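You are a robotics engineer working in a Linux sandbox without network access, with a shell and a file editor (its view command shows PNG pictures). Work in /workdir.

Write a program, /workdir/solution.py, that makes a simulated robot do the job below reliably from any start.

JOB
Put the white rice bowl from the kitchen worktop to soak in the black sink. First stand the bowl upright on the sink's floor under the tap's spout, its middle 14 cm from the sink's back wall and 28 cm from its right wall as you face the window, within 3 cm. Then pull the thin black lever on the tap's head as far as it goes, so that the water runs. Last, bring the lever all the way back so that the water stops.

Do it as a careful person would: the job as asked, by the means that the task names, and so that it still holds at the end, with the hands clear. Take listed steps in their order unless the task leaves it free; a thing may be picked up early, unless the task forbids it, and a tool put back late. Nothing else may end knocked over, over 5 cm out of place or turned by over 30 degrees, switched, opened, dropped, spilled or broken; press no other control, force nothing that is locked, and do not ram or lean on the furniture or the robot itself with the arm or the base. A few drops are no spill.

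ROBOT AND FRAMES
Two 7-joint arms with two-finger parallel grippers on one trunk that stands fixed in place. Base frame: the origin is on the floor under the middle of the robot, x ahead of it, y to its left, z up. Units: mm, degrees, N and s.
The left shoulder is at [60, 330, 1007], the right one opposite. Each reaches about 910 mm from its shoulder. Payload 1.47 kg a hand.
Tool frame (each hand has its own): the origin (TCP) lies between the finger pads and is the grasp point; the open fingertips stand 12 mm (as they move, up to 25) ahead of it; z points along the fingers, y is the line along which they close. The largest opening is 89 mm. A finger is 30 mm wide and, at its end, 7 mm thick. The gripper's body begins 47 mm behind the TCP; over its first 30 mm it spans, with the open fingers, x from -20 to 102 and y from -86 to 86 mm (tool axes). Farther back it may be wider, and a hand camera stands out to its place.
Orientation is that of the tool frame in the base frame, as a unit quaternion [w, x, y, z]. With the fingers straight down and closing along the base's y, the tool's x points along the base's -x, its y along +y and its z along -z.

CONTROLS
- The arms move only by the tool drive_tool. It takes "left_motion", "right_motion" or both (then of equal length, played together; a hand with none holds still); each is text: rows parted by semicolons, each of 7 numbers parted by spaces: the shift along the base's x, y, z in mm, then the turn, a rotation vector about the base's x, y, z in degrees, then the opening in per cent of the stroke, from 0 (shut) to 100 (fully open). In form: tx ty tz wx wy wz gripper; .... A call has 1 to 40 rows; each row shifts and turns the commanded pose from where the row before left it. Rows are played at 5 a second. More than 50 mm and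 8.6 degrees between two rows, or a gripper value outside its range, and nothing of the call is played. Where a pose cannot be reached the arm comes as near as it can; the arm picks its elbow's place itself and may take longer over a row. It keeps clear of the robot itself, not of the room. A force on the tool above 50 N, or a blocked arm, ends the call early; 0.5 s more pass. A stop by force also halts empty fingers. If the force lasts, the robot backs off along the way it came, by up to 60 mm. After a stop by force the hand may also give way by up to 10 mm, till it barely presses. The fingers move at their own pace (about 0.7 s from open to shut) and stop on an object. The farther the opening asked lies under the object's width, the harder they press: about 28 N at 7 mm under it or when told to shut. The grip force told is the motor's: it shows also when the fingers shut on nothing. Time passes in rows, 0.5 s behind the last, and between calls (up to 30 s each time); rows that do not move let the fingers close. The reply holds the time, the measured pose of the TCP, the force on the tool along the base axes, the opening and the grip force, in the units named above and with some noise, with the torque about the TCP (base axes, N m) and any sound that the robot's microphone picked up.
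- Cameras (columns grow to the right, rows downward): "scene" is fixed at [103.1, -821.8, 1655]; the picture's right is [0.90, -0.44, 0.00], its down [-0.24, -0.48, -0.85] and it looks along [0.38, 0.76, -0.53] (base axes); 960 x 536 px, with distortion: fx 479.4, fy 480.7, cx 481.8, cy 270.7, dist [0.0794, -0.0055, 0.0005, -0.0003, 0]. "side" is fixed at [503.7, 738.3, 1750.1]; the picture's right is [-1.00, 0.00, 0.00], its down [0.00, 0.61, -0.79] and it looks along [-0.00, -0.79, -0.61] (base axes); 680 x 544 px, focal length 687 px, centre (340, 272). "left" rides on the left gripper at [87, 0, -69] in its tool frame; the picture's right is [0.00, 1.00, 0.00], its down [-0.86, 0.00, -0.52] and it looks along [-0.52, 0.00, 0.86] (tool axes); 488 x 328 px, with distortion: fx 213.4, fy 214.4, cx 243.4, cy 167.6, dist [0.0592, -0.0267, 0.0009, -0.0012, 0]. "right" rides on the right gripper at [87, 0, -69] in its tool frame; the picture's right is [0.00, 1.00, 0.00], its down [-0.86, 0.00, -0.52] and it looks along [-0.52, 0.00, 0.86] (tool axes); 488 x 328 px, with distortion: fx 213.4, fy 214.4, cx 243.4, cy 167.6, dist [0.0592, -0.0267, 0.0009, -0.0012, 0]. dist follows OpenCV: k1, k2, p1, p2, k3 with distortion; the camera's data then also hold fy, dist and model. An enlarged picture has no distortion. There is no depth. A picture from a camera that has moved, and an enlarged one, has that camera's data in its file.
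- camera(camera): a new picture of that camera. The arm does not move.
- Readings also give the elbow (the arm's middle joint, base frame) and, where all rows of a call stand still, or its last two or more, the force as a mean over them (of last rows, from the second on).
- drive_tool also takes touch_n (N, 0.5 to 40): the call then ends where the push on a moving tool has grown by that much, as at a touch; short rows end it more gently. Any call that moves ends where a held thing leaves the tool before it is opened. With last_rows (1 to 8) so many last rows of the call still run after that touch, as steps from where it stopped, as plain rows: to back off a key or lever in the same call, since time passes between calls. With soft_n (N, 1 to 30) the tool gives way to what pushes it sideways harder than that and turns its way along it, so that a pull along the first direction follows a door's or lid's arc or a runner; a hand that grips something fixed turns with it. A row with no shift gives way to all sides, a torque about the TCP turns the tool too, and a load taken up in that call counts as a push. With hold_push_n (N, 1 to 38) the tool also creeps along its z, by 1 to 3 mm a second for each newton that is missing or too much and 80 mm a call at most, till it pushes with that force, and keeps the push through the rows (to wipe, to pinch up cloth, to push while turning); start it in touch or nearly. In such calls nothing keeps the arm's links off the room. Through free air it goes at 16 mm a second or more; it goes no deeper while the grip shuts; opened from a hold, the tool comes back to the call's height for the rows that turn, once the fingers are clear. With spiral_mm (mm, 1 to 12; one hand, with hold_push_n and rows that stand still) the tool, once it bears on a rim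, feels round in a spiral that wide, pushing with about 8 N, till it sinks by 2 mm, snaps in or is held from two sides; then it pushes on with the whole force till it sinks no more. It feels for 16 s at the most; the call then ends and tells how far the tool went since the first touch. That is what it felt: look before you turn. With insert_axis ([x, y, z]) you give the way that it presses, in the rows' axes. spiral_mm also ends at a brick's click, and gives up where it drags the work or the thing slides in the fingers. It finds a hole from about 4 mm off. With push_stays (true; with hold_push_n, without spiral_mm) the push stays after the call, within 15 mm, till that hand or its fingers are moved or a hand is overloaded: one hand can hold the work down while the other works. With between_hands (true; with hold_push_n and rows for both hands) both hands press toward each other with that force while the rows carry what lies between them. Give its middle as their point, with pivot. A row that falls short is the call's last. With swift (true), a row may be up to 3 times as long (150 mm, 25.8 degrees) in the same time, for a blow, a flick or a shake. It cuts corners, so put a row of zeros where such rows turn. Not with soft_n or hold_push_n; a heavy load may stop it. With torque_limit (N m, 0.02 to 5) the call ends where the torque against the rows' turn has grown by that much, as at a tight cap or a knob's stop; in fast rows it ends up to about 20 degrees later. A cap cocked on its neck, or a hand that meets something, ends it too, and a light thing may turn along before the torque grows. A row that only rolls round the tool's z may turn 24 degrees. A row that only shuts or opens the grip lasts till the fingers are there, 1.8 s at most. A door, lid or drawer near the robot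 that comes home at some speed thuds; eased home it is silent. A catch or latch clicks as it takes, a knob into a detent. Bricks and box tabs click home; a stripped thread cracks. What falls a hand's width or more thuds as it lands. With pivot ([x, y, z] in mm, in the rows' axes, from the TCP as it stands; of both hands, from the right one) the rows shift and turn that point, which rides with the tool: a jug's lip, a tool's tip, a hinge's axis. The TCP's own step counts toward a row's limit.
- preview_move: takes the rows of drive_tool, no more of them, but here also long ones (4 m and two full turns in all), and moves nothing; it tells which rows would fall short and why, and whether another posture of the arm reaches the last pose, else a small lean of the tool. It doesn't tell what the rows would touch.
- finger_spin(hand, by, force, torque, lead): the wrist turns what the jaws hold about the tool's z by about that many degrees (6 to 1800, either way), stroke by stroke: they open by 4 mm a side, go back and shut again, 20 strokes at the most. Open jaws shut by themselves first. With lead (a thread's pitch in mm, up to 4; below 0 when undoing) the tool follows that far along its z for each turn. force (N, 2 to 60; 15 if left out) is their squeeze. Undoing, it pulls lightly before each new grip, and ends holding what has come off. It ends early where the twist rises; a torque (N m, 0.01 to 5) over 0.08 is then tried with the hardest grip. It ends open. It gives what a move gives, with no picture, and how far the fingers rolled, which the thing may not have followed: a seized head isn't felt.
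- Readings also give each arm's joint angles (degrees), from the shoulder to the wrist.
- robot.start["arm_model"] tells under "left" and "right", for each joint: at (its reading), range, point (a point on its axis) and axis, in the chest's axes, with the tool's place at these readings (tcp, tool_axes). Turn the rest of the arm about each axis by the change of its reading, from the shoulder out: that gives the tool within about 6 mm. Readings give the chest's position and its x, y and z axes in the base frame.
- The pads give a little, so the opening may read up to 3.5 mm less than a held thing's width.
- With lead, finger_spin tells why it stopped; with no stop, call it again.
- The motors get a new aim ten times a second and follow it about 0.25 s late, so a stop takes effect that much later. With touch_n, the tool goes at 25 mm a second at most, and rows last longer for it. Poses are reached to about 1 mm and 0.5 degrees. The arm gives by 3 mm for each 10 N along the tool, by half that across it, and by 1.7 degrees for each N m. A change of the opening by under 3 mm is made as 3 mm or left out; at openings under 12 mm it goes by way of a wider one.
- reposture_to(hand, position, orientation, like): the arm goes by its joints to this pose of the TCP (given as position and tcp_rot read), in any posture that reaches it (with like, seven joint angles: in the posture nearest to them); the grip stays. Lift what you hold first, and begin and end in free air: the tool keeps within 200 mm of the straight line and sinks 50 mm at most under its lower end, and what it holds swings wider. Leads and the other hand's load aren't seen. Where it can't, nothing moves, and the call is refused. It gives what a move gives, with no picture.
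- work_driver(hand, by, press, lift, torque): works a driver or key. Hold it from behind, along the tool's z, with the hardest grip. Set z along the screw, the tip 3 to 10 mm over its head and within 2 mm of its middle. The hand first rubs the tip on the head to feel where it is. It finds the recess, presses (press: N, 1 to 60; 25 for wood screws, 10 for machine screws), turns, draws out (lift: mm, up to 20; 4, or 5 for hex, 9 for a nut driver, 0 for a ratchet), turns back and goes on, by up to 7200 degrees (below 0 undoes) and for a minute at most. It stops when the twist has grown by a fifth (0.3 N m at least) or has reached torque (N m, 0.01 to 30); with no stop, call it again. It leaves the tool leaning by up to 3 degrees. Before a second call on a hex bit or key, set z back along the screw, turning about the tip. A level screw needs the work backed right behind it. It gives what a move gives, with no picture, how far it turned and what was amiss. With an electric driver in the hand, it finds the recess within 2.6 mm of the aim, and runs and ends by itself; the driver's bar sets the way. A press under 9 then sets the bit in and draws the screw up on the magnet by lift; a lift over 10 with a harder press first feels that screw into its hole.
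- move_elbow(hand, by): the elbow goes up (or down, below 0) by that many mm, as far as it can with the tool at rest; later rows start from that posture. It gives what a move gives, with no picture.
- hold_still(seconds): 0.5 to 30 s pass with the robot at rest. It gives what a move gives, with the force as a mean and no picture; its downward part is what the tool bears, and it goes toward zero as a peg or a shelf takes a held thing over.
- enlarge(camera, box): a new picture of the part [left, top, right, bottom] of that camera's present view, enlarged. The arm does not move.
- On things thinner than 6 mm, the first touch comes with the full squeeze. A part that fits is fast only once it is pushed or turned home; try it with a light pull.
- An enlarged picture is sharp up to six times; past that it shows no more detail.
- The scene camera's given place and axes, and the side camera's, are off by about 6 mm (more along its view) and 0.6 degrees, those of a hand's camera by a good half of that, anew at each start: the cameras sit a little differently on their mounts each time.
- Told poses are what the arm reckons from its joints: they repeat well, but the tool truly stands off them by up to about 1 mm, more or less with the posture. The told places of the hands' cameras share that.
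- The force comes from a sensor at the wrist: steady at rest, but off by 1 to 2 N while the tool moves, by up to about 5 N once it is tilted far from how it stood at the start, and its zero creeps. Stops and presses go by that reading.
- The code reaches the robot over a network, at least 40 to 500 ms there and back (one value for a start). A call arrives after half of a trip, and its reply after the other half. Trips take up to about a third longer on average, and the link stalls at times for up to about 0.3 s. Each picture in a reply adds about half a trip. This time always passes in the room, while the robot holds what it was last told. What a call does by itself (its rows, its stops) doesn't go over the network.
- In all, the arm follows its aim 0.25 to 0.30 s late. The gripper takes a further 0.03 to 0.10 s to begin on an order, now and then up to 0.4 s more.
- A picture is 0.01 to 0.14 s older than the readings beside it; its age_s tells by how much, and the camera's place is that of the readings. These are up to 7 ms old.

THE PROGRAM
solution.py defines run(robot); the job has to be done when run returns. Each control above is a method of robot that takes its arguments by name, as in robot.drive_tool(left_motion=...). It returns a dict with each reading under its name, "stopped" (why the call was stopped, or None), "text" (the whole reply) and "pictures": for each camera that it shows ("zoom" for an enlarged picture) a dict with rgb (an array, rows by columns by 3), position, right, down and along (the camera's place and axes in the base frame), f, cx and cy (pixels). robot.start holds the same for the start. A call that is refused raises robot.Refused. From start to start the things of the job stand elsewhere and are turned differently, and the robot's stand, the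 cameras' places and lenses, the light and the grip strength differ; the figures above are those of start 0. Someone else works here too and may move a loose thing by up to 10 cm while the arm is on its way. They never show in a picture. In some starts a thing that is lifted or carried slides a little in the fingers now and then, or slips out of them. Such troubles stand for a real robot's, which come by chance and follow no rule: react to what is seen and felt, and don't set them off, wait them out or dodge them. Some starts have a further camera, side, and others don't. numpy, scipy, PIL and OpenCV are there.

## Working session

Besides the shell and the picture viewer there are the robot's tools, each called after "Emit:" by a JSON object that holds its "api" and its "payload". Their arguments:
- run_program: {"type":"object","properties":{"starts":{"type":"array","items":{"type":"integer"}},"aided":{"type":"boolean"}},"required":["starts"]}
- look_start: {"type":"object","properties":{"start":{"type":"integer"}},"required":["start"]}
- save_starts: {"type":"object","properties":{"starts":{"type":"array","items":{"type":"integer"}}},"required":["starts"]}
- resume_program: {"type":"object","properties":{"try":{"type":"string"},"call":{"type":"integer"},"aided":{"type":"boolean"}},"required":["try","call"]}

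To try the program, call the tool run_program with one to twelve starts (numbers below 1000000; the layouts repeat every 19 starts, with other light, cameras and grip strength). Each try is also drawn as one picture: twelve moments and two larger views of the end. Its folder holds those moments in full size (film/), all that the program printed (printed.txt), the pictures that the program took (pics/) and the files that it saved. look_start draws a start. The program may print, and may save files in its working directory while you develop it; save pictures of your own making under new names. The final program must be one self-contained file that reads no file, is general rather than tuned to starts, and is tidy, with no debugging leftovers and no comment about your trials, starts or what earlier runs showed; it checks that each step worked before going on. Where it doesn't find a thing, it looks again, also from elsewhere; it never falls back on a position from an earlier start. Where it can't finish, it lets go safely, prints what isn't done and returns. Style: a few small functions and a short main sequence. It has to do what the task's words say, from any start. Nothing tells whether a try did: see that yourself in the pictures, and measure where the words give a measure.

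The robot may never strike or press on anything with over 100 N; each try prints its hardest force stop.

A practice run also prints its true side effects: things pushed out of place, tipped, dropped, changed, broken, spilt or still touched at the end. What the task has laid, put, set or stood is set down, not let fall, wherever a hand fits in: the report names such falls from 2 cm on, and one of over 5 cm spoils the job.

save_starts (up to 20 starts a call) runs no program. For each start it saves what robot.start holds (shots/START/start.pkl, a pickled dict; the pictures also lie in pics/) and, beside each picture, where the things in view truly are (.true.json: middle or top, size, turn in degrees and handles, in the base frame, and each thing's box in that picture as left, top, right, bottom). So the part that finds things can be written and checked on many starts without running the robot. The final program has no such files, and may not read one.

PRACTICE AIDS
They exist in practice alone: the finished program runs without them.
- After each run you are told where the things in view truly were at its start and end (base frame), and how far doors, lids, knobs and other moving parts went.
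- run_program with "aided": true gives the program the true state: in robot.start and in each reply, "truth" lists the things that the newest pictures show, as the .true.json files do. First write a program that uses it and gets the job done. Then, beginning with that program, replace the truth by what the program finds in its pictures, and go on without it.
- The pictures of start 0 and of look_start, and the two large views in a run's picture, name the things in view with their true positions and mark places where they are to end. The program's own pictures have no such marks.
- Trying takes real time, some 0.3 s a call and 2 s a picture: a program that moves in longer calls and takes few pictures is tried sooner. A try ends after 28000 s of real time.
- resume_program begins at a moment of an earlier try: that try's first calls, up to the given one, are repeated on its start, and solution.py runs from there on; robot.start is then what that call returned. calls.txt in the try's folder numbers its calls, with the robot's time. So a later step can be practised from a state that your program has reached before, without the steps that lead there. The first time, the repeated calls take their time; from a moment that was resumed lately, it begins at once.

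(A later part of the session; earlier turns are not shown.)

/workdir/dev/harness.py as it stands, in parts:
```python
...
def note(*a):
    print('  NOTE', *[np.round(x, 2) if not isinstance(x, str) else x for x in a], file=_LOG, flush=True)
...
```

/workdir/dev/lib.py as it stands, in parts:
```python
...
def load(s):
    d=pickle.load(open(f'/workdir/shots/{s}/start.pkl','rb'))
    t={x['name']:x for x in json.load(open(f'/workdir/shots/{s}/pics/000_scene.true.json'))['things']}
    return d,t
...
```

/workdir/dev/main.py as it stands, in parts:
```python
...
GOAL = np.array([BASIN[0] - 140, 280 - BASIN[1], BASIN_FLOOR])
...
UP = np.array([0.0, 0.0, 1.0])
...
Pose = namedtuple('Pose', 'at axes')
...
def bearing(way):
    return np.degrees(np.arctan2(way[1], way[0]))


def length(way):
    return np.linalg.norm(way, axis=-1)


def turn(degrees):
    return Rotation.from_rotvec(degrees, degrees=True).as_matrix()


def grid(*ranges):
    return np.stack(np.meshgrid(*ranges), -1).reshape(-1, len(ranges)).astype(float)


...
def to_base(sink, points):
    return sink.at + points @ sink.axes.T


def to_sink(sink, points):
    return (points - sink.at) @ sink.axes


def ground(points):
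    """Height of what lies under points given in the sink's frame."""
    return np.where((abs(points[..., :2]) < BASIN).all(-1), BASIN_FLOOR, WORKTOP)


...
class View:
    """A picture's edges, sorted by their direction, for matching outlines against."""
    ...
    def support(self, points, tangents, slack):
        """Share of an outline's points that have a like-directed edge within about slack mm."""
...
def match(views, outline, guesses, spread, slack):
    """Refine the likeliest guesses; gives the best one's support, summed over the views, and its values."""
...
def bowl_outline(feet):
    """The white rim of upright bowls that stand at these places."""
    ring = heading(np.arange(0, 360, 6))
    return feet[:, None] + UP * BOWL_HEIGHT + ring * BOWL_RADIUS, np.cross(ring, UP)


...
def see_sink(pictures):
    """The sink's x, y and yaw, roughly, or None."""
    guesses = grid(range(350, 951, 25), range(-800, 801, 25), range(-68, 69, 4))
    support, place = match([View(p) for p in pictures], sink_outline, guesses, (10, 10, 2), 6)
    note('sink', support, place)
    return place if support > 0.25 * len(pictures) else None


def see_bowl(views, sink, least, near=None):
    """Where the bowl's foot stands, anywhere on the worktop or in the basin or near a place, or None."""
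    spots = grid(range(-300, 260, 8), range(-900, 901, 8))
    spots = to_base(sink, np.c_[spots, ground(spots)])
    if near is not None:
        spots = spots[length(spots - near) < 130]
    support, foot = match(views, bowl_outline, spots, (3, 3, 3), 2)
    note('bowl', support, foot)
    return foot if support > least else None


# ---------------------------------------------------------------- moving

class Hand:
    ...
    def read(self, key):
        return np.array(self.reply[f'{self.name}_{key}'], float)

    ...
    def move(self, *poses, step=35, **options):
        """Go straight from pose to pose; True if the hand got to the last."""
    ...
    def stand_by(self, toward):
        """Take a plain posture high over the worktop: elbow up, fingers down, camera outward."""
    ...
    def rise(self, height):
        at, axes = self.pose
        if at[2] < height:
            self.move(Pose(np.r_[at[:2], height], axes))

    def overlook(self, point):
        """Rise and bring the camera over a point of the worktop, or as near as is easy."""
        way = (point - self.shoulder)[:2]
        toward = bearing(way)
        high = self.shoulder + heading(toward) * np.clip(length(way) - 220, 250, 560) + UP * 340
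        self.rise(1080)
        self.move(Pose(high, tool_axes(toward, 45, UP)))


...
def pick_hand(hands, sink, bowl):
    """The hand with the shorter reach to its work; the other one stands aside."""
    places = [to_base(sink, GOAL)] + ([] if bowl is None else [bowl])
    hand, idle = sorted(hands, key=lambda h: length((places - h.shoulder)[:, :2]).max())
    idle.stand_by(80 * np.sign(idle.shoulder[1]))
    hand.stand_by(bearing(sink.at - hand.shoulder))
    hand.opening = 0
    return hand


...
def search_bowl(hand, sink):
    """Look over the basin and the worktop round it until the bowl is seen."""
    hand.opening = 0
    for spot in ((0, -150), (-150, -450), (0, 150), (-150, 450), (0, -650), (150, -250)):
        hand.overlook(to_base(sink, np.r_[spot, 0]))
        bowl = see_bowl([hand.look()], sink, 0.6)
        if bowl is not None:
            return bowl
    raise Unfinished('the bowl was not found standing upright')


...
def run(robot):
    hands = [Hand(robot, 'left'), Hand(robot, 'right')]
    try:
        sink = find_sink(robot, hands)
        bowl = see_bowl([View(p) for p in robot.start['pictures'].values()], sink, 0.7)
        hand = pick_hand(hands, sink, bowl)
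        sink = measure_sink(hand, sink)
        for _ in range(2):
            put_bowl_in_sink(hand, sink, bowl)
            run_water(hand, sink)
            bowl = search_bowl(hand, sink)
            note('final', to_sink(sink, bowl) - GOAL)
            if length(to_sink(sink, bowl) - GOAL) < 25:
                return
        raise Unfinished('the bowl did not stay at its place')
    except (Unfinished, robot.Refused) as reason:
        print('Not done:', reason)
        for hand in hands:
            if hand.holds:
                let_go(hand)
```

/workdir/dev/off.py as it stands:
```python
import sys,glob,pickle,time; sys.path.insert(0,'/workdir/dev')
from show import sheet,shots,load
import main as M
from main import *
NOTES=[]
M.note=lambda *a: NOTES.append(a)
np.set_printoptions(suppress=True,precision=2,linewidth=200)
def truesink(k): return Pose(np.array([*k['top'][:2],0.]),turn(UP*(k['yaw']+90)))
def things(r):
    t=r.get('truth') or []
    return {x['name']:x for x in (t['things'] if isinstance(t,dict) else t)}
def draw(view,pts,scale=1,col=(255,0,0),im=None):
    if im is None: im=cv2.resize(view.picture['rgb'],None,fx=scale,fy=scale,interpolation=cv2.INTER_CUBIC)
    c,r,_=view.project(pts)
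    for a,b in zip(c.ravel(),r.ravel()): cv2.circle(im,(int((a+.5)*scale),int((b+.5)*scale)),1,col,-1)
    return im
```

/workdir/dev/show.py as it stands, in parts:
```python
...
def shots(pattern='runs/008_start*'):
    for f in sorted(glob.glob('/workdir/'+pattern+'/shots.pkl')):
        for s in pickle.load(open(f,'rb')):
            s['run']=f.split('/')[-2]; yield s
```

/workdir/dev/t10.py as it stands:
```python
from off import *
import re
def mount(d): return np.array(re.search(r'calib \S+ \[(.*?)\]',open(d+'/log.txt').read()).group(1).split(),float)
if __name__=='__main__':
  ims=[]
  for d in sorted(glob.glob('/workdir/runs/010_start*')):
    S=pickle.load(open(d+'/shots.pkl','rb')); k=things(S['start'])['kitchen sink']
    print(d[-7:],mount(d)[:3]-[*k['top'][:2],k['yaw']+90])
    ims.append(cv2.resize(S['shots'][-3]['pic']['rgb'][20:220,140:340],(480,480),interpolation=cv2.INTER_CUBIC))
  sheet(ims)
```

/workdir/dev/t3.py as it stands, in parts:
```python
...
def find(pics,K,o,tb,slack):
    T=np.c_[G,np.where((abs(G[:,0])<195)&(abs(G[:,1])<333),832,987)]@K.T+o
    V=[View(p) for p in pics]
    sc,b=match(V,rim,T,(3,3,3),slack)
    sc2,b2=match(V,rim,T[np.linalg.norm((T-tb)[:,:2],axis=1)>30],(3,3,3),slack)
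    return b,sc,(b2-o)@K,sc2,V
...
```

```bash
cd /workdir/dev && cat > t18.py <<'EOF'
from t10 import *
starts=[(f's{s}',*load(s)) for s in range(19)]
for d in sorted(glob.glob('/workdir/runs/010_start*')):
    S=pickle.load(open(d+'/shots.pkl','rb')); starts.append((d[-7:],S['start'],things(S['start'])))
for n,st,t in starts:
    p=see_sink([st['pictures'][c] for c in ('scene','left','right')]); sink=Pose(p*[1,1,0],turn(UP*p[2]))
    views=[View(st['pictures'][c]) for c in ('scene','left','right')]
    spots = grid(range(-300, 260, 8), range(-900, 901, 8)); spots = to_base(sink, np.c_[spots, ground(spots)])
    b=np.array(t['rice bowl']['centre'])-UP*28.5
    o=[]
    for zs,sl in ((0,3),):
        sc,f=match(views,bowl_outline,spots,(3,3,zs),sl); sc2,f2=match(views,bowl_outline,spots[length(spots-b)>120],(3,3,zs),sl)
        o.append(f'{sc:.2f} {(f-b).round().astype(int)} other {sc2:.2f} {to_sink(sink,f2).round().astype(int)} each {[round(float(v.support(*bowl_outline(f[None]),3)[0]),2) for v in views]}')
    sh={h:np.add(st['chest position'], st['arm_model'][h]['point'][0]) for h in ('left','right')}
    print(n,*o,[[int(length((x-sh[h])[:2])) for x in (to_base(sink,GOAL),b)] for h in sh],sep=' | ')
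EOF
python3 t18.py
```

```text
s0 | 1.53 [ 3 -4 -1] other 0.81 [-98 174 775] each [0.91, 0.0, 0.62] | [[679, 824], [683, 365]]
s1 | 1.10 [0 2 0] other 0.68 [-110  179  775] each [0.16, 0.0, 0.93] | [[748, 890], [706, 374]]
s2 | 2.04 [-3  0  0] other 0.53 [ 234 -606  930] each [0.41, 0.83, 0.8] | [[666, 682], [805, 426]]
s3 | 1.55 [2 3 0] other 0.73 [-20 508 930] each [0.32, 0.29, 0.94] | [[671, 679], [811, 370]]
s4 | 1.57 [-3 -2  0] other 0.62 [-112  160  775] each [0.3, 0.53, 0.74] | [[803, 761], [958, 564]]
s5 | 1.40 [9 7 0] other 0.74 [-108  143  775] each [0.95, 0.22, 0.23] | [[678, 706], [820, 403]]
s6 | 1.64 [-4  4  0] other 0.62 [ 42  50 775] each [0.22, 0.9, 0.52] | [[666, 675], [805, 346]]
s7 | 1.23 [-8  2  0] other 0.62 [-113  164  775] each [0.27, 0.0, 0.95] | [[751, 919], [707, 417]]
s8 | 1.38 [-1 -5  0] other 0.71 [-108  170  775] each [0.16, 0.44, 0.78] | [[727, 885], [723, 436]]
s9 | 0.82 [15 18  0] other 0.50 [-67 196 775] each [0.52, 0.25, 0.06] | [[697, 778], [1046, 775]]
s10 | 1.68 [-21  -1   0] other 0.64 [-110  344  930] each [0.59, 0.9, 0.19] | [[596, 643], [1075, 774]]
s11 | 1.82 [-1 -3 -1] other 0.85 [-105  160  775] each [0.24, 0.75, 0.83] | [[671, 653], [805, 410]]
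s12 | 1.86 [-2 -1  0] other 0.57 [-105  181  775] each [0.25, 0.72, 0.89] | [[665, 700], [806, 408]]
s13 | 1.41 [ 0 -3  0] other 0.72 [-109  175  775] each [0.86, 0.0, 0.56] | [[749, 909], [708, 462]]
s14 | 1.75 [ 0 -4  0] other 0.65 [ 12  17 775] each [0.7, 0.12, 0.93] | [[665, 675], [803, 370]]
s15 | 1.77 [-1 -4  0] other 0.54 [ 44  83 775] each [0.29, 0.83, 0.66] | [[639, 509], [933, 468]]
s16 | 1.61 [-2 -3  0] other 0.83 [-111  181  775] each [0.76, 0.0, 0.85] | [[745, 840], [702, 373]]
s17 | 1.52 [-4 -1  0] other 0.88 [-108  181  775] each [0.9, 0.0, 0.62] | [[748, 841], [703, 373]]
s18 | 1.25 [-13  -7   0] other 0.85 [-110  177  775] each [0.96, 0.0, 0.29] | [[748, 840], [701, 373]]
start20 | 1.06 [-1  3 -1] other 0.66 [ 34 154 775] each [0.12, 0.0, 0.94] | [[743, 890], [703, 374]]
start21 | 2.45 [-6 -1  0] other 0.65 [-100  165  775] each [0.75, 0.84, 0.87] | [[663, 682], [801, 426]]
start22 | 1.35 [-2 -3  0] other 0.64 [ 44  15 775] each [0.22, 0.14, 0.99] | [[663, 679], [805, 370]]
start24 | 1.91 [2 4 0] other 0.68 [-102  167  775] each [0.23, 0.84, 0.84] | [[667, 706], [810, 403]]
start25 | 1.54 [1 5 0] other 0.62 [ 25  51 775] each [0.36, 0.4, 0.77] | [[678, 675], [813, 346]]
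start26 | 0.98 [-4 -4 -1] other 0.78 [-106  179  775] each [0.27, 0.0, 0.71] | [[744, 919], [702, 417]]
start27 | 1.15 [12 10  0] other 0.69 [-102  172  775] each [0.9, 0.12, 0.12] | [[721, 885], [729, 436]]
start29 | 1.96 [-1 -6  0] other 0.43 [ -76 -450  930] each [0.94, 0.7, 0.31] | [[603, 643], [1074, 774]]
start32 | 1.38 [4 5 0] other 1.03 [-110  174  775] each [0.95, 0.0, 0.43] | [[744, 909], [710, 462]]
start34 | 2.05 [-5  1  0] other 0.53 [-227   68  930] each [0.24, 0.94, 0.87] | [[641, 509], [935, 468]]
start35 | 1.55 [-1  1  0] other 0.68 [-107  175  775] each [0.49, 0.15, 0.91] | [[744, 840], [704, 373]]
start37 | 1.16 [ 8  7 -1] other 0.72 [-96 161 775] each [0.96, 0.0, 0.2] | [[752, 840], [714, 373]]
```

```bash
cd /workdir/dev && python3 - <<'EOF'
s=open('main.py').read()
old=s[s.index('def see_bowl'):s.index('# ---------------------------------------------------------------- moving')]
new='''def see_bowl(views, sink, least, near=None):
    """Where the bowl's foot stands on the worktop or in the basin, or None; near is its place in a close view."""
    spots = grid(range(-300, 260, 8), range(-900, 901, 8))
    spots = to_base(sink, np.c_[spots, ground(spots)])
    if near is None:
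        support, foot = match(views, bowl_outline, spots, (3, 3, 0), 3)
    else:
        support, foot = match(views, bowl_outline, spots[length(spots - near) < 130], (3, 3, 3), 2)
    note('bowl', support, foot)
    return foot if support > least * len(views) else None


'''
s=s.replace(old,new)
s=s.replace('''    places = [to_base(sink, GOAL)] + ([] if bowl is None else [bowl])
    hand, idle = sorted(hands, key=lambda h: length((places - h.shoulder)[:, :2]).max())
    idle.stand_by(80 * np.sign(idle.shoulder[1]))
    hand.stand_by(bearing(sink.at - hand.shoulder))
    hand.opening = 0
    return hand''','''    hand, idle = sorted(hands, key=lambda h: length(([to_base(sink, GOAL), bowl] - h.shoulder)[:, :2]).max())
    idle.stand_by(80 * np.sign(idle.shoulder[1]))
    hand.stand_by(bearing(sink.at - hand.shoulder))
    return hand''')
s=s.replace('''        self.rise(1080)
        self.move(Pose(high''','''        self.rise(1080)
        self.opening = 0
        self.move(Pose(high''')
s=s.replace('''    hand.opening = 0
    for spot in''','''    for spot in''')
s=s.replace('''robot.start['pictures'].values()], sink, 0.7)
        hand = pick_hand''','''robot.start['pictures'].values()], sink, 0.37)
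        if bowl is None:
            bowl = search_bowl(pick_hand(hands, sink, sink.at), sink)
        hand = pick_hand''')
open('main.py','w').write(s)
EOF
cat main.py harness.py > ../solution.py; python3 -c "import ast;ast.parse(open('/workdir/solution.py').read())"
```

```text
(no output)
```

Emit:
{"api": "run_program", "payload": {"starts": [100,101,102,103,104,105,106,107,108,109,110,111]}}

```text
start 100: the program ran to its end; ended at 98 s after 49 calls; force stops 0; side effects: none; picture: runs/011_start100/film.png
truly, at the start (base frame, mm): rice bowl middle [456.0, -255.0, 959.0], turned 180.0 degrees; kitchen sink top [645.0, 215.0, 775.0], turned -90.0 degrees; kitchen tap lever middle [735.0, 188.0, 1211.0], turned to -0.0 degrees (shut 0.0, open 40.0); induction hob minus button middle [450.0, -455.0, 936.0], slid to -0.0 (shut 0.0, open 3.0); induction hob plus button middle [450.0, -575.0, 936.0], slid to -0.0 (shut 0.0, open 3.0); induction hob power button middle [450.0, -640.0, 936.0], slid to -0.0 (shut 0.0, open 3.0)
truly, at the end (base frame, mm): rice bowl middle [701.0, 152.0, 804.0], turned -142.0 degrees; kitchen sink top [645.0, 215.0, 775.0], turned -90.0 degrees; kitchen tap lever middle [735.0, 188.0, 1211.0], turned to -0.0 degrees (shut 0.0, open 40.0)
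truly, parts that move: kitchen tap lever turns from 0 (shut) to 40 (open) degrees: -0 at the start, -0 to 40 on the way, -0 at the end; induction hob minus button slides from 0 (shut) to 3 (open) mm: -0 at the start, -0 to -0 on the way, -0 at the end; induction hob plus button slides from 0 (shut) to 3 (open) mm: -0 at the start, -0 to -0 on the way, -0 at the end; induction hob power button slides from 0 (shut) to 3 (open) mm: -0 at the start, -0 to -0 on the way, -0 at the end; dish soap pump slides from 0 (shut) to 13 (open) mm: -0 at the start, -0 to -0 on the way, -0 at the end; hand soap pump slides from 0 (shut) to 13 (open) mm: -0 at the start, -0 to -0 on the way, -0 at the end; kitchen window handle turns from 0 (shut) to 85 (open) degrees: 0 at the start, 0 to 0 on the way, 0 at the end

start 101: the program ran to its end; ended at 110 s after 56 calls; force stops 0; side effects: none; picture: runs/011_start101/film.png
truly, at the start (base frame, mm): rice bowl middle [398.0, -255.0, 959.0], turned 91.0 degrees; kitchen sink top [645.0, 215.0, 775.0], turned -90.0 degrees; kitchen tap lever middle [735.0, 188.0, 1211.0], turned to -0.0 degrees (shut 0.0, open 40.0); induction hob minus button middle [450.0, -455.0, 936.0], slid to -0.0 (shut 0.0, open 3.0); induction hob plus button middle [450.0, -575.0, 936.0], slid to -0.0 (shut 0.0, open 3.0); induction hob power button middle [450.0, -640.0, 936.0], slid to -0.0 (shut 0.0, open 3.0)
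truly, at the end (base frame, mm): rice bowl middle [701.0, 153.0, 804.0], turned 128.0 degrees; kitchen sink top [645.0, 215.0, 775.0], turned -90.0 degrees; kitchen tap lever middle [735.0, 188.0, 1211.0], turned to -0.0 degrees (shut 0.0, open 40.0)
truly, parts that move: kitchen tap lever turns from 0 (shut) to 40 (open) degrees: -0 at the start, -0 to 40 on the way, -0 at the end; induction hob minus button slides from 0 (shut) to 3 (open) mm: -0 at the start, -0 to -0 on the way, -0 at the end; induction hob plus button slides from 0 (shut) to 3 (open) mm: -0 at the start, -0 to -0 on the way, -0 at the end; induction hob power button slides from 0 (shut) to 3 (open) mm: -0 at the start, -0 to -0 on the way, -0 at the end; dish soap pump slides from 0 (shut) to 13 (open) mm: -0 at the start, -0 to -0 on the way, -0 at the end; hand soap pump slides from 0 (shut) to 13 (open) mm: -0 at the start, -0 to -0 on the way, -0 at the end; kitchen window handle turns from 0 (shut) to 85 (open) degrees: 0 at the start, 0 to 0 on the way, 0 at the end

start 102: the program ran to its end; ended at 111 s after 58 calls; force stops 0; side effects: none; picture: runs/011_start102/film.png
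truly, at the start (base frame, mm): rice bowl middle [438.0, -508.0, 959.0], turned 90.0 degrees; kitchen sink top [645.0, 15.0, 775.0], turned -90.0 degrees; kitchen tap lever middle [735.0, -12.0, 1211.0], turned to -0.0 degrees (shut 0.0, open 40.0)
truly, at the end (base frame, mm): rice bowl middle [702.0, -48.0, 804.0], turned 87.0 degrees; kitchen sink top [645.0, 15.0, 775.0], turned -90.0 degrees; kitchen tap lever middle [735.0, -13.0, 1212.0], turned to 0.0 degrees (shut 0.0, open 40.0)
truly, parts that move: kitchen tap lever turns from 0 (shut) to 40 (open) degrees: -0 at the start, -0 to 40 on the way, 0 at the end; induction hob minus button slides from 0 (shut) to 3 (open) mm: -0 at the start, -0 to -0 on the way, -0 at the end; induction hob plus button slides from 0 (shut) to 3 (open) mm: -0 at the start, -0 to -0 on the way, -0 at the end; induction hob power button slides from 0 (shut) to 3 (open) mm: -0 at the start, -0 to -0 on the way, -0 at the end; dish soap pump slides from 0 (shut) to 13 (open) mm: -0 at the start, -0 to -0 on the way, -0 at the end; hand soap pump slides from 0 (shut) to 13 (open) mm: -0 at the start, -0 to -0 on the way, -0 at the end; kitchen window handle turns from 0 (shut) to 85 (open) degrees: 0 at the start, 0 to 0 on the way, 0 at the end

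start 103: the program ran to its end; ended at 120 s after 49 calls; force stops 0; side effects: none; picture: runs/011_start103/film.png
truly, at the start (base frame, mm): rice bowl middle [480.0, -450.0, 959.0], turned -1.0 degrees; kitchen sink top [645.0, 65.0, 775.0], turned -90.0 degrees; kitchen tap lever middle [735.0, 37.0, 1211.0], turned to -0.0 degrees (shut 0.0, open 40.0)
truly, at the end (base frame, mm): rice bowl middle [705.0, 3.0, 804.0], turned 4.0 degrees; kitchen sink top [645.0, 65.0, 775.0], turned -90.0 degrees; kitchen tap lever middle [735.0, 37.0, 1212.0], turned to 0.0 degrees (shut 0.0, open 40.0)
truly, parts that move: kitchen tap lever turns from 0 (shut) to 40 (open) degrees: -0 at the start, -0 to 40 on the way, 0 at the end; induction hob minus button slides from 0 (shut) to 3 (open) mm: -0 at the start, -0 to -0 on the way, -0 at the end; induction hob plus button slides from 0 (shut) to 3 (open) mm: -0 at the start, -0 to -0 on the way, -0 at the end; induction hob power button slides from 0 (shut) to 3 (open) mm: -0 at the start, -0 to -0 on the way, -0 at the end; can bin left lid turns from 0 (shut) to 84 (open) degrees: -0 at the start, -0 to -0 on the way, -0 at the end; dish soap pump slides from 0 (shut) to 13 (open) mm: -0 at the start, -0 to -0 on the way, -0 at the end; can bin right lid turns from 0 (shut) to 84 (open) degrees: -0 at the start, -0 to -0 on the way, -0 at the end; hand soap pump slides from 0 (shut) to 13 (open) mm: -0 at the start, -0 to -0 on the way, -0 at the end

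start 104: the program ran to its end; ended at 104 s after 48 calls; force stops 0; side effects: none; picture: runs/011_start104/film.png
truly, at the start (base frame, mm): rice bowl middle [763.0, -4.0, 959.0], turned 44.0 degrees; kitchen sink top [658.0, 467.0, 775.0], turned -45.0 degrees; kitchen tap lever middle [741.0, 511.0, 1211.0], turned to -0.0 degrees (shut 0.0, open 40.0)
truly, at the end (base frame, mm): rice bowl middle [736.0, 468.0, 804.0], turned 72.0 degrees; kitchen sink top [658.0, 467.0, 775.0], turned -45.0 degrees; kitchen tap lever middle [741.0, 511.0, 1211.0], turned to -0.0 degrees (shut 0.0, open 40.0)
truly, parts that move: kitchen tap lever turns from 0 (shut) to 40 (open) degrees: -0 at the start, -0 to 40 on the way, -0 at the end; induction hob minus button slides from 0 (shut) to 3 (open) mm: -0 at the start, -0 to -0 on the way, -0 at the end; induction hob plus button slides from 0 (shut) to 3 (open) mm: -0 at the start, -0 to -0 on the way, -0 at the end; plastic waste bin right lid turns from 0 (shut) to 84 (open) degrees: -0 at the start, -0 to -0 on the way, -0 at the end; plastic waste bin left lid turns from 0 (shut) to 84 (open) degrees: -0 at the start, -0 to -0 on the way, -0 at the end; can bin left lid turns from 0 (shut) to 84 (open) degrees: -0 at the start, -0 to -0 on the way, -0 at the end; dish soap pump slides from 0 (shut) to 13 (open) mm: -0 at the start, -0 to -0 on the way, -0 at the end; burnable waste bin right lid turns from 0 (shut) to 84 (open) degrees: -0 at the start, -0 to -0 on the way, -0 at the end

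start 105: the program ran to its end; ended at 103 s after 49 calls; force stops 0; side effects: none; picture: runs/011_start105/film.png
truly, at the start (base frame, mm): rice bowl middle [675.0, 140.0, 959.0], turned 135.0 degrees; kitchen sink top [516.0, 608.0, 775.0], turned -45.0 degrees; kitchen tap lever middle [599.0, 652.0, 1211.0], turned to -0.0 degrees (shut 0.0, open 40.0)
truly, at the end (base frame, mm): rice bowl middle [599.0, 606.0, 804.0], turned 139.0 degrees; kitchen sink top [516.0, 608.0, 775.0], turned -45.0 degrees; kitchen tap lever middle [599.0, 652.0, 1211.0], turned to -0.0 degrees (shut 0.0, open 40.0)
truly, parts that move: kitchen tap lever turns from 0 (shut) to 40 (open) degrees: -0 at the start, -0 to 40 on the way, -0 at the end; induction hob minus button slides from 0 (shut) to 3 (open) mm: -0 at the start, -0 to -0 on the way, -0 at the end; induction hob plus button slides from 0 (shut) to 3 (open) mm: -0 at the start, -0 to -0 on the way, -0 at the end; induction hob power button slides from 0 (shut) to 3 (open) mm: -0 at the start, -0 to -0 on the way, -0 at the end; plastic waste bin right lid turns from 0 (shut) to 84 (open) degrees: -0 at the start, -0 to -0 on the way, -0 at the end; plastic waste bin left lid turns from 0 (shut) to 84 (open) degrees: -0 at the start, -0 to -0 on the way, -0 at the end; can bin left lid turns from 0 (shut) to 84 (open) degrees: -0 at the start, -0 to -0 on the way, -0 at the end; dish soap pump slides from 0 (shut) to 13 (open) mm: -0 at the start, -0 to -0 on the way, -0 at the end

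start 106: the program ran to its end; ended at 112 s after 56 calls; force stops 0; side effects: none; picture: runs/011_start106/film.png
truly, at the start (base frame, mm): rice bowl middle [448.0, -196.0, 959.0], turned -1.0 degrees; kitchen sink top [645.0, 215.0, 775.0], turned -90.0 degrees; kitchen tap lever middle [735.0, 188.0, 1211.0], turned to -0.0 degrees (shut 0.0, open 40.0)
truly, at the end (base frame, mm): rice bowl middle [702.0, 155.0, 804.0], turned 36.0 degrees; kitchen sink top [645.0, 215.0, 775.0], turned -90.0 degrees; kitchen tap lever middle [735.0, 188.0, 1211.0], turned to -0.0 degrees (shut 0.0, open 40.0)
truly, parts that move: kitchen tap lever turns from 0 (shut) to 40 (open) degrees: -0 at the start, -0 to 40 on the way, -0 at the end; induction hob minus button slides from 0 (shut) to 3 (open) mm: -0 at the start, -0 to -0 on the way, -0 at the end; induction hob plus button slides from 0 (shut) to 3 (open) mm: -0 at the start, -0 to -0 on the way, -0 at the end; induction hob power button slides from 0 (shut) to 3 (open) mm: -0 at the start, -0 to -0 on the way, -0 at the end; dish soap pump slides from 0 (shut) to 13 (open) mm: -0 at the start, -0 to -0 on the way, -0 at the end; hand soap pump slides from 0 (shut) to 13 (open) mm: -0 at the start, -0 to -0 on the way, -0 at the end

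start 107: the program ran to its end; ended at 118 s after 49 calls; force stops 0; side effects: none; picture: runs/011_start107/film.png
truly, at the start (base frame, mm): rice bowl middle [459.0, -245.0, 959.0], turned 0.0 degrees; kitchen sink top [645.0, 215.0, 775.0], turned -90.0 degrees; kitchen tap lever middle [735.0, 188.0, 1211.0], turned to -0.0 degrees (shut 0.0, open 40.0); induction hob minus button middle [450.0, -455.0, 936.0], slid to -0.0 (shut 0.0, open 3.0); induction hob plus button middle [450.0, -575.0, 936.0], slid to -0.0 (shut 0.0, open 3.0); induction hob power button middle [450.0, -640.0, 936.0], slid to -0.0 (shut 0.0, open 3.0)
truly, at the end (base frame, mm): rice bowl middle [702.0, 153.0, 804.0], turned 27.0 degrees; kitchen sink top [645.0, 215.0, 775.0], turned -90.0 degrees; kitchen tap lever middle [735.0, 188.0, 1211.0], turned to -0.0 degrees (shut 0.0, open 40.0)
truly, parts that move: kitchen tap lever turns from 0 (shut) to 40 (open) degrees: -0 at the start, -0 to 40 on the way, -0 at the end; induction hob minus button slides from 0 (shut) to 3 (open) mm: -0 at the start, -0 to -0 on the way, -0 at the end; induction hob plus button slides from 0 (shut) to 3 (open) mm: -0 at the start, -0 to -0 on the way, -0 at the end; induction hob power button slides from 0 (shut) to 3 (open) mm: -0 at the start, -0 to -0 on the way, -0 at the end; dish soap pump slides from 0 (shut) to 13 (open) mm: -0 at the start, -0 to -0 on the way, -0 at the end; hand soap pump slides from 0 (shut) to 13 (open) mm: -0 at the start, -0 to -0 on the way, -0 at the end; kitchen window handle turns from 0 (shut) to 85 (open) degrees: 0 at the start, 0 to 0 on the way, 0 at the end

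start 108: the program ran to its end; ended at 112 s after 47 calls; force stops 0; side effects: none; picture: runs/011_start108/film.png
truly, at the start (base frame, mm): rice bowl middle [502.0, -465.0, 959.0], turned 1.0 degrees; kitchen sink top [645.0, 15.0, 775.0], turned -90.0 degrees; kitchen tap lever middle [735.0, -13.0, 1211.0], turned to -0.0 degrees (shut 0.0, open 40.0); dish rack middle [655.0, 495.0, 1004.0], turned -90.0 degrees
truly, at the end (base frame, mm): rice bowl middle [701.0, -45.0, 804.0], turned 3.0 degrees; kitchen sink top [645.0, 15.0, 775.0], turned -90.0 degrees; kitchen tap lever middle [735.0, -13.0, 1211.0], turned to -0.0 degrees (shut 0.0, open 40.0)
truly, parts that move: kitchen tap lever turns from 0 (shut) to 40 (open) degrees: -0 at the start, -0 to 40 on the way, -0 at the end; induction hob minus button slides from 0 (shut) to 3 (open) mm: -0 at the start, -0 to -0 on the way, -0 at the end; induction hob plus button slides from 0 (shut) to 3 (open) mm: -0 at the start, -0 to -0 on the way, -0 at the end; induction hob power button slides from 0 (shut) to 3 (open) mm: -0 at the start, -0 to -0 on the way, -0 at the end; dish soap pump slides from 0 (shut) to 13 (open) mm: -0 at the start, -0 to -0 on the way, -0 at the end; hand soap pump slides from 0 (shut) to 13 (open) mm: -0 at the start, -0 to -0 on the way, -0 at the end; kitchen window handle turns from 0 (shut) to 85 (open) degrees: 0 at the start, 0 to 0 on the way, 0 at the end

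start 109: the program ran to its end; ended at 115 s after 50 calls; force stops 0; side effects: none; picture: runs/011_start109/film.png
truly, at the start (base frame, mm): rice bowl middle [420.0, -242.0, 959.0], turned 180.0 degrees; kitchen sink top [645.0, 215.0, 775.0], turned -90.0 degrees; kitchen tap lever middle [735.0, 188.0, 1211.0], turned to -0.0 degrees (shut 0.0, open 40.0)
truly, at the end (base frame, mm): rice bowl middle [704.0, 156.0, 804.0], turned -167.0 degrees; kitchen sink top [645.0, 215.0, 775.0], turned -90.0 degrees; kitchen tap lever middle [735.0, 187.0, 1212.0], turned to 0.0 degrees (shut 0.0, open 40.0)
truly, parts that move: kitchen tap lever turns from 0 (shut) to 40 (open) degrees: -0 at the start, -0 to 40 on the way, 0 at the end; induction hob minus button slides from 0 (shut) to 3 (open) mm: -0 at the start, -0 to -0 on the way, -0 at the end; induction hob plus button slides from 0 (shut) to 3 (open) mm: -0 at the start, -0 to -0 on the way, -0 at the end; induction hob power button slides from 0 (shut) to 3 (open) mm: -0 at the start, -0 to -0 on the way, -0 at the end; plastic waste bin right lid turns from 0 (shut) to 84 (open) degrees: -0 at the start, -0 to -0 on the way, -0 at the end; dish soap pump slides from 0 (shut) to 13 (open) mm: -0 at the start, -0 to -0 on the way, -0 at the end; hand soap pump slides from 0 (shut) to 13 (open) mm: -0 at the start, -0 to -0 on the way, -0 at the end; kitchen window handle turns from 0 (shut) to 85 (open) degrees: 0 at the start, 0 to 0 on the way, 0 at the end

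start 110: the program ran to its end; ended at 102 s after 48 calls; force stops 0; side effects: none; picture: runs/011_start110/film.png
truly, at the start (base frame, mm): rice bowl middle [420.0, -30.0, 959.0], turned -90.0 degrees; kitchen sink top [645.0, 415.0, 775.0], turned -90.0 degrees; kitchen tap lever middle [735.0, 388.0, 1211.0], turned to -0.0 degrees (shut 0.0, open 40.0); induction hob plus button middle [450.0, -375.0, 936.0], slid to -0.0 (shut 0.0, open 3.0); induction hob minus button middle [450.0, -255.0, 936.0], slid to -0.0 (shut 0.0, open 3.0); induction hob power button middle [450.0, -440.0, 936.0], slid to -0.0 (shut 0.0, open 3.0)
truly, at the end (base frame, mm): rice bowl middle [701.0, 356.0, 804.0], turned -93.0 degrees; kitchen sink top [645.0, 415.0, 775.0], turned -90.0 degrees; kitchen tap lever middle [735.0, 388.0, 1211.0], turned to -0.0 degrees (shut 0.0, open 40.0)
truly, parts that move: kitchen tap lever turns from 0 (shut) to 40 (open) degrees: -0 at the start, -0 to 40 on the way, -0 at the end; induction hob plus button slides from 0 (shut) to 3 (open) mm: -0 at the start, -0 to -0 on the way, -0 at the end; induction hob minus button slides from 0 (shut) to 3 (open) mm: -0 at the start, -0 to -0 on the way, -0 at the end; induction hob power button slides from 0 (shut) to 3 (open) mm: -0 at the start, -0 to -0 on the way, -0 at the end; dish soap pump slides from 0 (shut) to 13 (open) mm: -0 at the start, -0 to -0 on the way, -0 at the end; can bin right lid turns from 0 (shut) to 84 (open) degrees: -0 at the start, -0 to -0 on the way, -0 at the end; hand soap pump slides from 0 (shut) to 13 (open) mm: -0 at the start, -0 to -0 on the way, -0 at the end; kitchen window handle turns from 0 (shut) to 85 (open) degrees: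 0 at the start, 0 to 0 on the way, 0 at the end

start 111: the program ran to its end; ended at 106 s after 53 calls; force stops 0; side effects: none; picture: runs/011_start111/film.png
truly, at the start (base frame, mm): rice bowl middle [420.0, -430.0, 959.0], turned -90.0 degrees; kitchen sink top [645.0, 15.0, 775.0], turned -90.0 degrees; kitchen tap lever middle [735.0, -12.0, 1211.0], turned to -0.0 degrees (shut 0.0, open 40.0)
truly, at the end (base frame, mm): rice bowl middle [705.0, -44.0, 804.0], turned -89.0 degrees; kitchen sink top [645.0, 15.0, 775.0], turned -90.0 degrees; kitchen tap lever middle [735.0, -13.0, 1212.0], turned to 0.0 degrees (shut 0.0, open 40.0)
truly, parts that move: kitchen tap lever turns from 0 (shut) to 40 (open) degrees: -0 at the start, -0 to 40 on the way, 0 at the end; induction hob minus button slides from 0 (shut) to 3 (open) mm: -0 at the start, -0 to -0 on the way, -0 at the end; induction hob plus button slides from 0 (shut) to 3 (open) mm: -0 at the start, -0 to -0 on the way, -0 at the end; induction hob power button slides from 0 (shut) to 3 (open) mm: -0 at the start, -0 to -0 on the way, -0 at the end; plastic waste bin right lid turns from 0 (shut) to 84 (open) degrees: -0 at the start, -0 to -0 on the way, -0 at the end; can bin left lid turns from 0 (shut) to 84 (open) degrees: -0 at the start, -0 to -0 on the way, -0 at the end; dish soap pump slides from 0 (shut) to 13 (open) mm: -0 at the start, -0 to -0 on the way, -0 at the end; plastic waste bin left lid turns from 0 (shut) to 84 (open) degrees: -0 at the start, -0 to -0 on the way, -0 at the end
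```

```bash
cd /workdir && cat > dev/rep.py <<'EOF'
import sys,glob,re,pickle,numpy as np
for d in sorted(glob.glob(f'/workdir/runs/{sys.argv[1]}_start*'),key=lambda d:int(d.split('start')[-1])):
    L=open(d+'/log.txt').read().splitlines()
    def short(l):
        l=l[7:]
        if l.startswith('calib'): return 'calib '+l.split('[')[-1].strip(' ]')
        if l.startswith(('tap','final')): return l
        return l.split('[')[0].replace('bowl','b')
    print(d.split('/')[-1], re.sub(r'\s+',' ',' '.join(short(l) for l in L if 'NOTE' in l and 'NOTE lever' not in l)), open(d+'/printed.txt').read()[:200].strip())
    for l in L:
        if ('stopped' in l and 'as much as was asked' not in l) or 'reach' in l or 'REFUSED' in l or 'Error' in l or l.rstrip().endswith(')]'): print('     ',l[:110],'...',l[l.find(' el ')+20:][:330])
EOF
python3 dev/rep.py 011; cat runs/011_start101/log.txt | cut -c1-230
```

```text
011_start100 sink 1.45 b 2.54 survey 0.79 calib 0.75 grip -45.73 -1 b 0.98 b 0.86 b 0.81 b 0.99 tap 0.85 [ 0.56 1.63 -0.25 0.61] swung 39.39 41.4 -1.06 swung -40 41.7 -0.57 tap 0.82 [-1.35 1.1 -0.4 0.26] b 0.86 final [-4.17 -4.35 -0. ] 
011_start101 sink 1.36 b 2.19 survey 0.78 calib 0.75 grip -29.88 -1 b 0.98 b 0.68 b 0.94 grip -44.2 -1 b 0.98 b 0.88 b 0.79 b 0.99 tap 0.82 [-0.98 1.68 -0.72 -0.17] swung 40.17 41.37 -0.94 swung -40 41.59 -0.69 tap 0.82 [-1.01 1.5 -0.69 -0.63] b 0.82 final [-5.51 -2.28 0. ] 
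011_start102 sink 1.61 b 1.71 survey 0.72 calib 0.73 grip 24.65 -1 b 0.99 b 0.69 b 0.85 grip 27.48 -1 b 0.96 b 0.86 b 0.73 b 0.99 tap 0.84 [ 4.93 2.59 -0.09 0.71] swung 39.29 40.52 -0.64 swung -40 43.94 -0.73 tap 0.82 [ 1.42 2.55 -0.2 0.03] b 0.92 final [-6.17 -2.81 0. ] 
011_start103 sink 1.57 b 1.59 survey 0.47 calib 0.63 grip 24.71 -1 b 0.98 b 0.87 b 0.77 b 0.99 tap 0.83 [ 3.83 0.68 -0.18 0.98] swung 39.02 41.29 -0.78 swung -40 43.86 -0.68 tap 0.8 [ 3.31 0.34 -0.18 0.68] b 0.88 final [-0.53 -2.76 0. ] 
011_start104 sink 1.52 b 1.53 survey 0.59 calib 0.75 grip -15.94 -1 b 0.98 b 0.91 b 0.82 b 0.93 tap 0.84 [-0.1 -2.06 -0.12 -0.7 ] swung 40.7 41.48 -0.87 swung -40 41.44 -0.77 tap 0.82 [-0.65 -1.99 -0.32 0.51] b 0.89 final [-4.79 4.5 0. ] 
011_start105 sink 1.06 b 1.81 survey 0.74 calib 0.76 grip 23.91 -1 b 0.98 b 0.89 b 0.78 b 0.98 tap 0.83 [ 0.82 2.97 -0.63 0.1 ] swung 39.9 40.84 -0.88 swung -40 42.28 -0.69 tap 0.84 [-0.51 0.65 -0.53 0.26] b 0.92 final [-3.58 0.11 0. ] 
011_start106 sink 1.64 b 2.56 survey 0.8 calib 0.74 grip -13.58 -1 b 0.98 b 0.67 b 0.99 grip -46.18 -1 b 0.97 b 0.82 b 0.75 b 0.98 tap 0.8 [-1.92 1.45 -0.56 0.47] swung 39.53 40.5 -0.71 swung -40 41.28 -0.82 tap 0.81 [-0.96 0.98 -0.38 0.33] b 0.81 final [-4.36 -0.09 -0. ] 
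011_start107 sink 1.29 b 2.12 survey 0.76 calib 0.74 grip -45.36 -1 b 0.97 b 0.85 b 0.75 b 0.98 tap 0.79 [ 4.95 3.36 -0.04 0.66] swung 39.34 41.07 -0.95 swung -40 42.82 -0.89 tap 0.8 [3.39 2.95 0.02 0.76] b 0.81 final [-2.89 -1.86 0. ] 
011_start108 sink 1.45 b 1.75 survey 0.75 calib 0.75 grip 22.55 -1 b 0.98 b 0.88 b 0.8 b 0.99 tap 0.86 [-0.09 0.06 -0.37 -0.14] swung 40.14 40.1 -0.73 swung -40 41.59 -0.82 tap 0.84 [ 0.87 0.53 -0.6 0.2 ] b 0.95 final [-5.42 -1.25 -0. ] 
011_start109 sink 1.34 b 2.4 survey 0.65 calib 0.73 grip -27.53 -1 b 0.95 b 0.82 b 0.76 b 0.98 tap 0.81 [ 2.37 0.32 -0.64 0.29] swung 39.71 41.93 -0.95 swung -40 42.01 -0.67 tap 0.81 [ 1.99 0.05 -0.56 -0.4 ] b 0.87 final [-2.99 -0.21 -0. ] 
011_start110 sink 1.37 b 2.36 survey 0.8 calib 0.77 grip 4.53 -1 b 0.98 b 0.89 b 0.76 b 0.99 tap 0.81 [ 3.24 1.2 -0.4 0.67] swung 39.33 40.23 -0.65 swung -40 41.21 -0.7 tap 0.82 [ 1.17 0.33 -0.4 0.6 ] b 0.92 final [-4.31 1.14 0. ] 
011_start111 sink 1.38 b 1.38 b 0.86 survey 0.57 calib 0.65 grip 24.46 -1 b 0.96 b 0.87 b 0.76 b 0.99 tap 0.79 [ 4.58 2.75 -0.56 0.28] swung 39.72 41.14 -0.66 swung -40 44.16 -0.6 tap 0.8 [ 3.88 2.38 -0.58 -0.2 ] b 0.82 final [-0.85 1.74 -0. ] 
  NOTE sink 1.36 [645.17 217.05   0.32]
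  NOTE bowl 2.19 [ 396.92 -251.03  930.  ]
1 repos right 1 {} t 15.5 p [ 116.6 -655.5 1286.5] F [0.2 0.1 0.1] w 88.8 q [-80 -12   0  75   0 118   0] el [  58 -318 1304]   
2 repos left 1 {} t 19.1 p [ 384.4  267.7 1287. ] F [-0.1 -0.1 -0.4] w 88.8 q [ 12 -12   0  74   0 118   0] el [  49  333 1304]   
3 drive left 7 {} t 21.6 p [ 428.4  258.6 1347.1] F [-0.3  0.  -0.9] w 0.0 q [ 12 -39   0 107   0  67   0] el [ -79  359 1269]   
4 camera left t None (None, None)
  NOTE survey 0.78 [644.51 215.71   0.51]
  NOTE calib 1.34 [644.87 215.38   0.17  -0.22   0.06   1.55   0.05   0.07   0.38] [0.75]
  NOTE grip -29.88 -1
5 drive left 17 {} t 27.2 p [ 306.8 -199.7 1081. ] F [ 0.   0.1 -0.2] w 44.3 q [ 38   5  34 101 -25  56 -38] el [  97  263 1295]   
6 camera left t None (None, None)
  NOTE bowl 0.98 [ 399.33 -253.81  928.62]
7 drive left 2 {} t 29.1 p [ 332.2 -215.3 1027.4] F [-0.5 -0.1 -0.5] w 44.3 q [ 39  12  32 102 -31  50 -34] el [ 124  243 1284]   
8 camera left t None (None, None)
  NOTE bowl 0.68 [ 460.48 -241.86  929.32]
9 drive left 5 {} t 31.7 p [ 332.6 -214.9 1027.1] F [-0.2 -0.1 -0.3] w 44.3 q [ 39  12  32 102 -30  50 -34] el [ 124  243 1285]   
10 drive left 4 {} t 33.1 p [ 312.6 -203.1 1071.3] F [ 0.  -0.1 -0.3] w 44.3 q [ 38   7  34 101 -26  55 -37] el [ 102  259 1293]   
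11 drive left 2 {} t 34.4 p [ 286.  -187.6 1134.5] F [-0.3  0.2 -0.5] w 44.3 q [ 38   1  35  96 -21  64 -40] el [  80  276 1299]   
12 camera left t None (None, None)
  NOTE bowl 0.94 [ 470.58 -239.34  930.36]
  NOTE grip -44.2 -1
13 drive left 5 {} t 36.8 p [ 396.2 -166.5 1080.6] F [ 0.1  0.  -0.1] w 44.3 q [ 30   4  28 104 -12  47 -70] el [ 106  274 1296]   
14 camera left t None (None, None)
  NOTE bowl 0.98 [ 473.29 -239.47  929.25]
15 drive left 2 {} t 38.7 p [ 417.5 -186.5 1027.8] F [-0.1 -0.1 -0.6] w 44.3 q [ 31  12  28 103 -18  41 -67] el [ 139  253 1283]   
16 camera left t None (None, None)
  NOTE bowl 0.88 [ 473.56 -239.64  928.75]
17 drive left 13 {'touch_n': 4} t 42.9 p [ 438.7 -204.3  973.5] F [-0.2  0.1 -0.2] w 44.3 q [ 34  20  25 102 -24  35 -62] el [ 170  231 1265]   
18 camera left t None (None, None)
  NOTE bowl 0.79 [ 472.91 -239.89  929.25]
19 drive left 5 {} t 46.0 p [ 438.8 -204.1  975.3] F [ 0.1 -0.2  2. ] w 8.1 q [ 34  20  25 102 -24  35 -62] el [ 168  231 1266]   
20 drive left 3 {} t 47.2 p [ 436.9 -205.3 1001.6] F [-0.2  0.  -1.9] w 8.1 q [ 33  19  27  98 -21  40 -65] el [ 166  234 1268]   
21 drive left 21 {} t 52.2 p [657.3 168.3 844.4] F [-0.1 -0.3 -1.8] w 6.8 q [  3  25  11 118 -18  11 -75] el [ 228  311 1252]   
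22 drive left 18 {'touch_n': 3} t 55.7 p [658.5 168.  822.8] F [ 0.   0.3 -0.2] w 6.8 q [  5  28   9 118 -20   8 -74] el [ 240  306 1243]  stopped in row 14 (left hand): the force on the tool changed by as much as was asked; the c
23 drive left 5 {} t 58.0 p [657.9 167.5 822.7] F [-0.3 -0.2 -0.3] w 35.1 q [  4  28  10 118 -20   9 -74] el [ 240  308 1243]   
24 drive left 4 {} t 59.5 p [635.5 174.3 866.4] F [-0.3 -0.1 -0.7] w 35.1 q [  0  19  14 123 -16  12 -77] el [ 202  318 1268]   
25 drive left 2 {} t 60.7 p [604.4 182.4 929.5] F [-0.1  0.1 -0.4] w 35.1 q [ -6   6  21 128  -6  20 -85] el [ 142  320 1293]   
26 camera left t None (None, None)
  NOTE bowl 0.99 [701.94 154.91 774.92]
27 drive left 5 {} t 63.1 p [ 604.5  182.5 1079.8] F [ 0.   0.  -0.6] w 88.8 q [ -6  -4  21 113   2  44 -91] el [  91  315 1303]   
28 drive left 15 {} t 66.8 p [ 542.2  190.8 1225.7] F [-1.2 -0.3 -1.8] w 88.8 q [-15 -33  37 138  56  -6 -34] el [ -53  267 1275]   
29 camera left t None (None, None)
  NOTE tap 0.82 [-0.98  1.68 -0.72 -0.17]
30 drive left 9 {} t 70.2 p [ 703.7  196.5 1236.1] F [-0.7 -0.5 -1.4] w 31.6 q [-85 -33  87 105  52  10  12] el [  97  169 1254]   
31 drive left 10 {'touch_n': 5} t 72.9 p [ 745.5  197.4 1219.3] F [-0.6 -0.6 -1.2] w 31.6 q [-100  -34  100   98   53    8   12] el [ 140  171 1246]   
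32 drive left 5 {'soft_n': 2} t 74.9 p [ 746.   195.4 1221. ] F [-0.7 -2.8  1. ] w 9.7 q [-100  -34  100   97   53    9   12] el [ 140  171 1245]   
33 drive left 17 {'soft_n': 3} t 79.1 p [ 717.3  175.6 1237. ] F [ 0.  -1.3 -1.2] w 9.7 q [-110  -30  122  109   35  -41    9] el [ 159  186 1248]   
  NOTE lever 33.66 -0.01
34 drive left 2 {} t 80.2 p [ 715.9  174.6 1237.3] F [-1.1 -1.2 -0.7] w 9.7 q [-110  -30  122  109   35  -42    9] el [ 161  184 1246]   
  NOTE lever 34.98 0.0
35 drive left 2 {} t 81.3 p [ 714.7  173.7 1237.6] F [-0.6 -1.5  0. ] w 9.7 q [-111  -31  122  109   34  -44   10] el [ 163  182 1244]   
  NOTE lever 36.38 0.02
36 drive left 2 {} t 82.3 p [ 713.6  172.7 1237.7] F [-0.8 -1.4 -0.2] w 9.7 q [-111  -32  122  109   34  -46   10] el [ 165  180 1242]   
  NOTE lever 37.72 0.04
37 drive left 2 {} t 83.4 p [ 711.8  171.9 1237.7] F [ 0.  -0.8 -0.7] w 9.7 q [-111  -32  122  109   33  -47   11] el [ 167  178 1239]   
  NOTE lever 39.31 0.1
38 drive left 2 {} t 84.5 p [ 711.1  171.3 1237.6] F [ 1.1 -0.1 -0.4] w 9.7 q [-112  -33  122  109   32  -48   11] el [ 169  176 1237]   
  NOTE lever 40.38 -0.37
39 drive left 2 {} t 85.5 p [ 711.3  171.3 1237.5] F [ 6.2  0.2 -0.6] w 9.7 q [-112  -34  123  109   32  -50   12] el [ 171  173 1234]   
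  NOTE lever 41.37 -0.94
40 drive left 5 {'soft_n': 3} t 87.2 p [ 711.4  171.3 1237.5] F [ 0.2  1.9 -2.3] w 9.7 q [-112  -34  122  109   33  -49   12] el [ 171  173 1234]   
  NOTE swung 40.17 41.37 -0.94
41 drive left 16 {'soft_n': 3} t 91.1 p [ 739.4  190.7 1227. ] F [-1.   2.1 -1.1] w 9.7 q [-100  -32  105  101   52   -6    7] el [ 138  173 1247]   
  NOTE lever 31.95 -0.04
42 drive left 2 {} t 92.2 p [ 740.4  191.4 1226. ] F [-1.4  2.6 -1.4] w 9.7 q [-99 -33 104 100  52  -3   8] el [ 137  171 1246]   
  NOTE lever 33.44 -0.06
43 drive left 2 {} t 93.2 p [ 741.6  192.4 1225.1] F [-1.9  2.9 -1.7] w 9.7 q [-99 -33 103 100  52   0   9] el [ 137  169 1245]   
  NOTE lever 34.99 -0.04
44 drive left 2 {} t 94.3 p [ 743.   193.3 1224.1] F [-1.9  2.7 -2.3] w 9.7 q [-99 -34 102  99  52   2  10] el [ 138  168 1244]   
  NOTE lever 36.53 -0.08
45 drive left 2 {} t 95.4 p [ 744.1  194.  1222.9] F [-1.7  2.7 -1.4] w 9.7 q [-99 -34 101  99  52   4  12] el [ 138  168 1244]   
  NOTE lever 38.18 -0.04
46 drive left 2 {} t 96.4 p [ 745.4  194.8 1221.7] F [-2.   2.8 -1.7] w 9.7 q [-99 -34 100  98  52   7  13] el [ 139  167 1243]   
  NOTE lever 39.67 -0.01
47 drive left 2 {} t 97.5 p [ 746.   195.3 1220.8] F [-3.1  2.5 -2. ] w 9.7 q [-100  -35  100   98   52    8   14] el [ 140  167 1243]   
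  NOTE lever 40.82 -0.28
48 drive left 2 {} t 98.6 p [ 746.   195.3 1220.9] F [-5.1  2.4 -0.3] w 9.7 q [-100  -34  100   97   52    9   13] el [ 140  169 1244]   
  NOTE lever 41.59 -0.69
49 drive left 5 {'soft_n': 3} t 100.2 p [ 746.   195.3 1220.9] F [-3.   1.4  0.1] w 9.7 q [-100  -34  100   97   52    9   13] el [ 140  171 1245]   
  NOTE swung -40 41.59 -0.69
50 drive left 5 {} t 102.1 p [ 746.8  195.9 1220.1] F [-0.5 -0.3 -1.3] w 31.6 q [-100  -34  101   97   52    9   13] el [ 141  171 1246]   
51 drive left 4 {} t 103.7 p [ 704.5  194.5 1235.1] F [-0.8 -0.1 -1.2] w 31.6 q [-85 -33  87 105  50   9  14] el [  98  170 1255]   
52 drive left 3 {} t 105.0 p [ 606.1  190.5 1271.2] F [-0.3 -0.1 -1.5] w 31.6 q [-57 -42  60 118  50  18  15] el [   2  158 1243]   
53 drive left 6 {} t 106.9 p [ 541.4  190.  1226.6] F [-0.4 -0.2 -1.5] w 88.3 q [-15 -34  37 139  50  -5 -29] el [ -55  266 1274]   
54 camera left t None (None, None)
  NOTE tap 0.82 [-1.01  1.5  -0.69 -0.63]
55 drive left 5 {} t 109.7 p [ 444.6  156.3 1347.9] F [-0.1 -0.2 -0.4] w 0.0 q [-22 -37  24 101  31  70 -21] el [ -59  259 1271]   
56 camera left t None (None, None)
  NOTE bowl 0.82 [699.54 153.27 775.  ]
  NOTE final [-5.51 -2.28  0.  ]
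```

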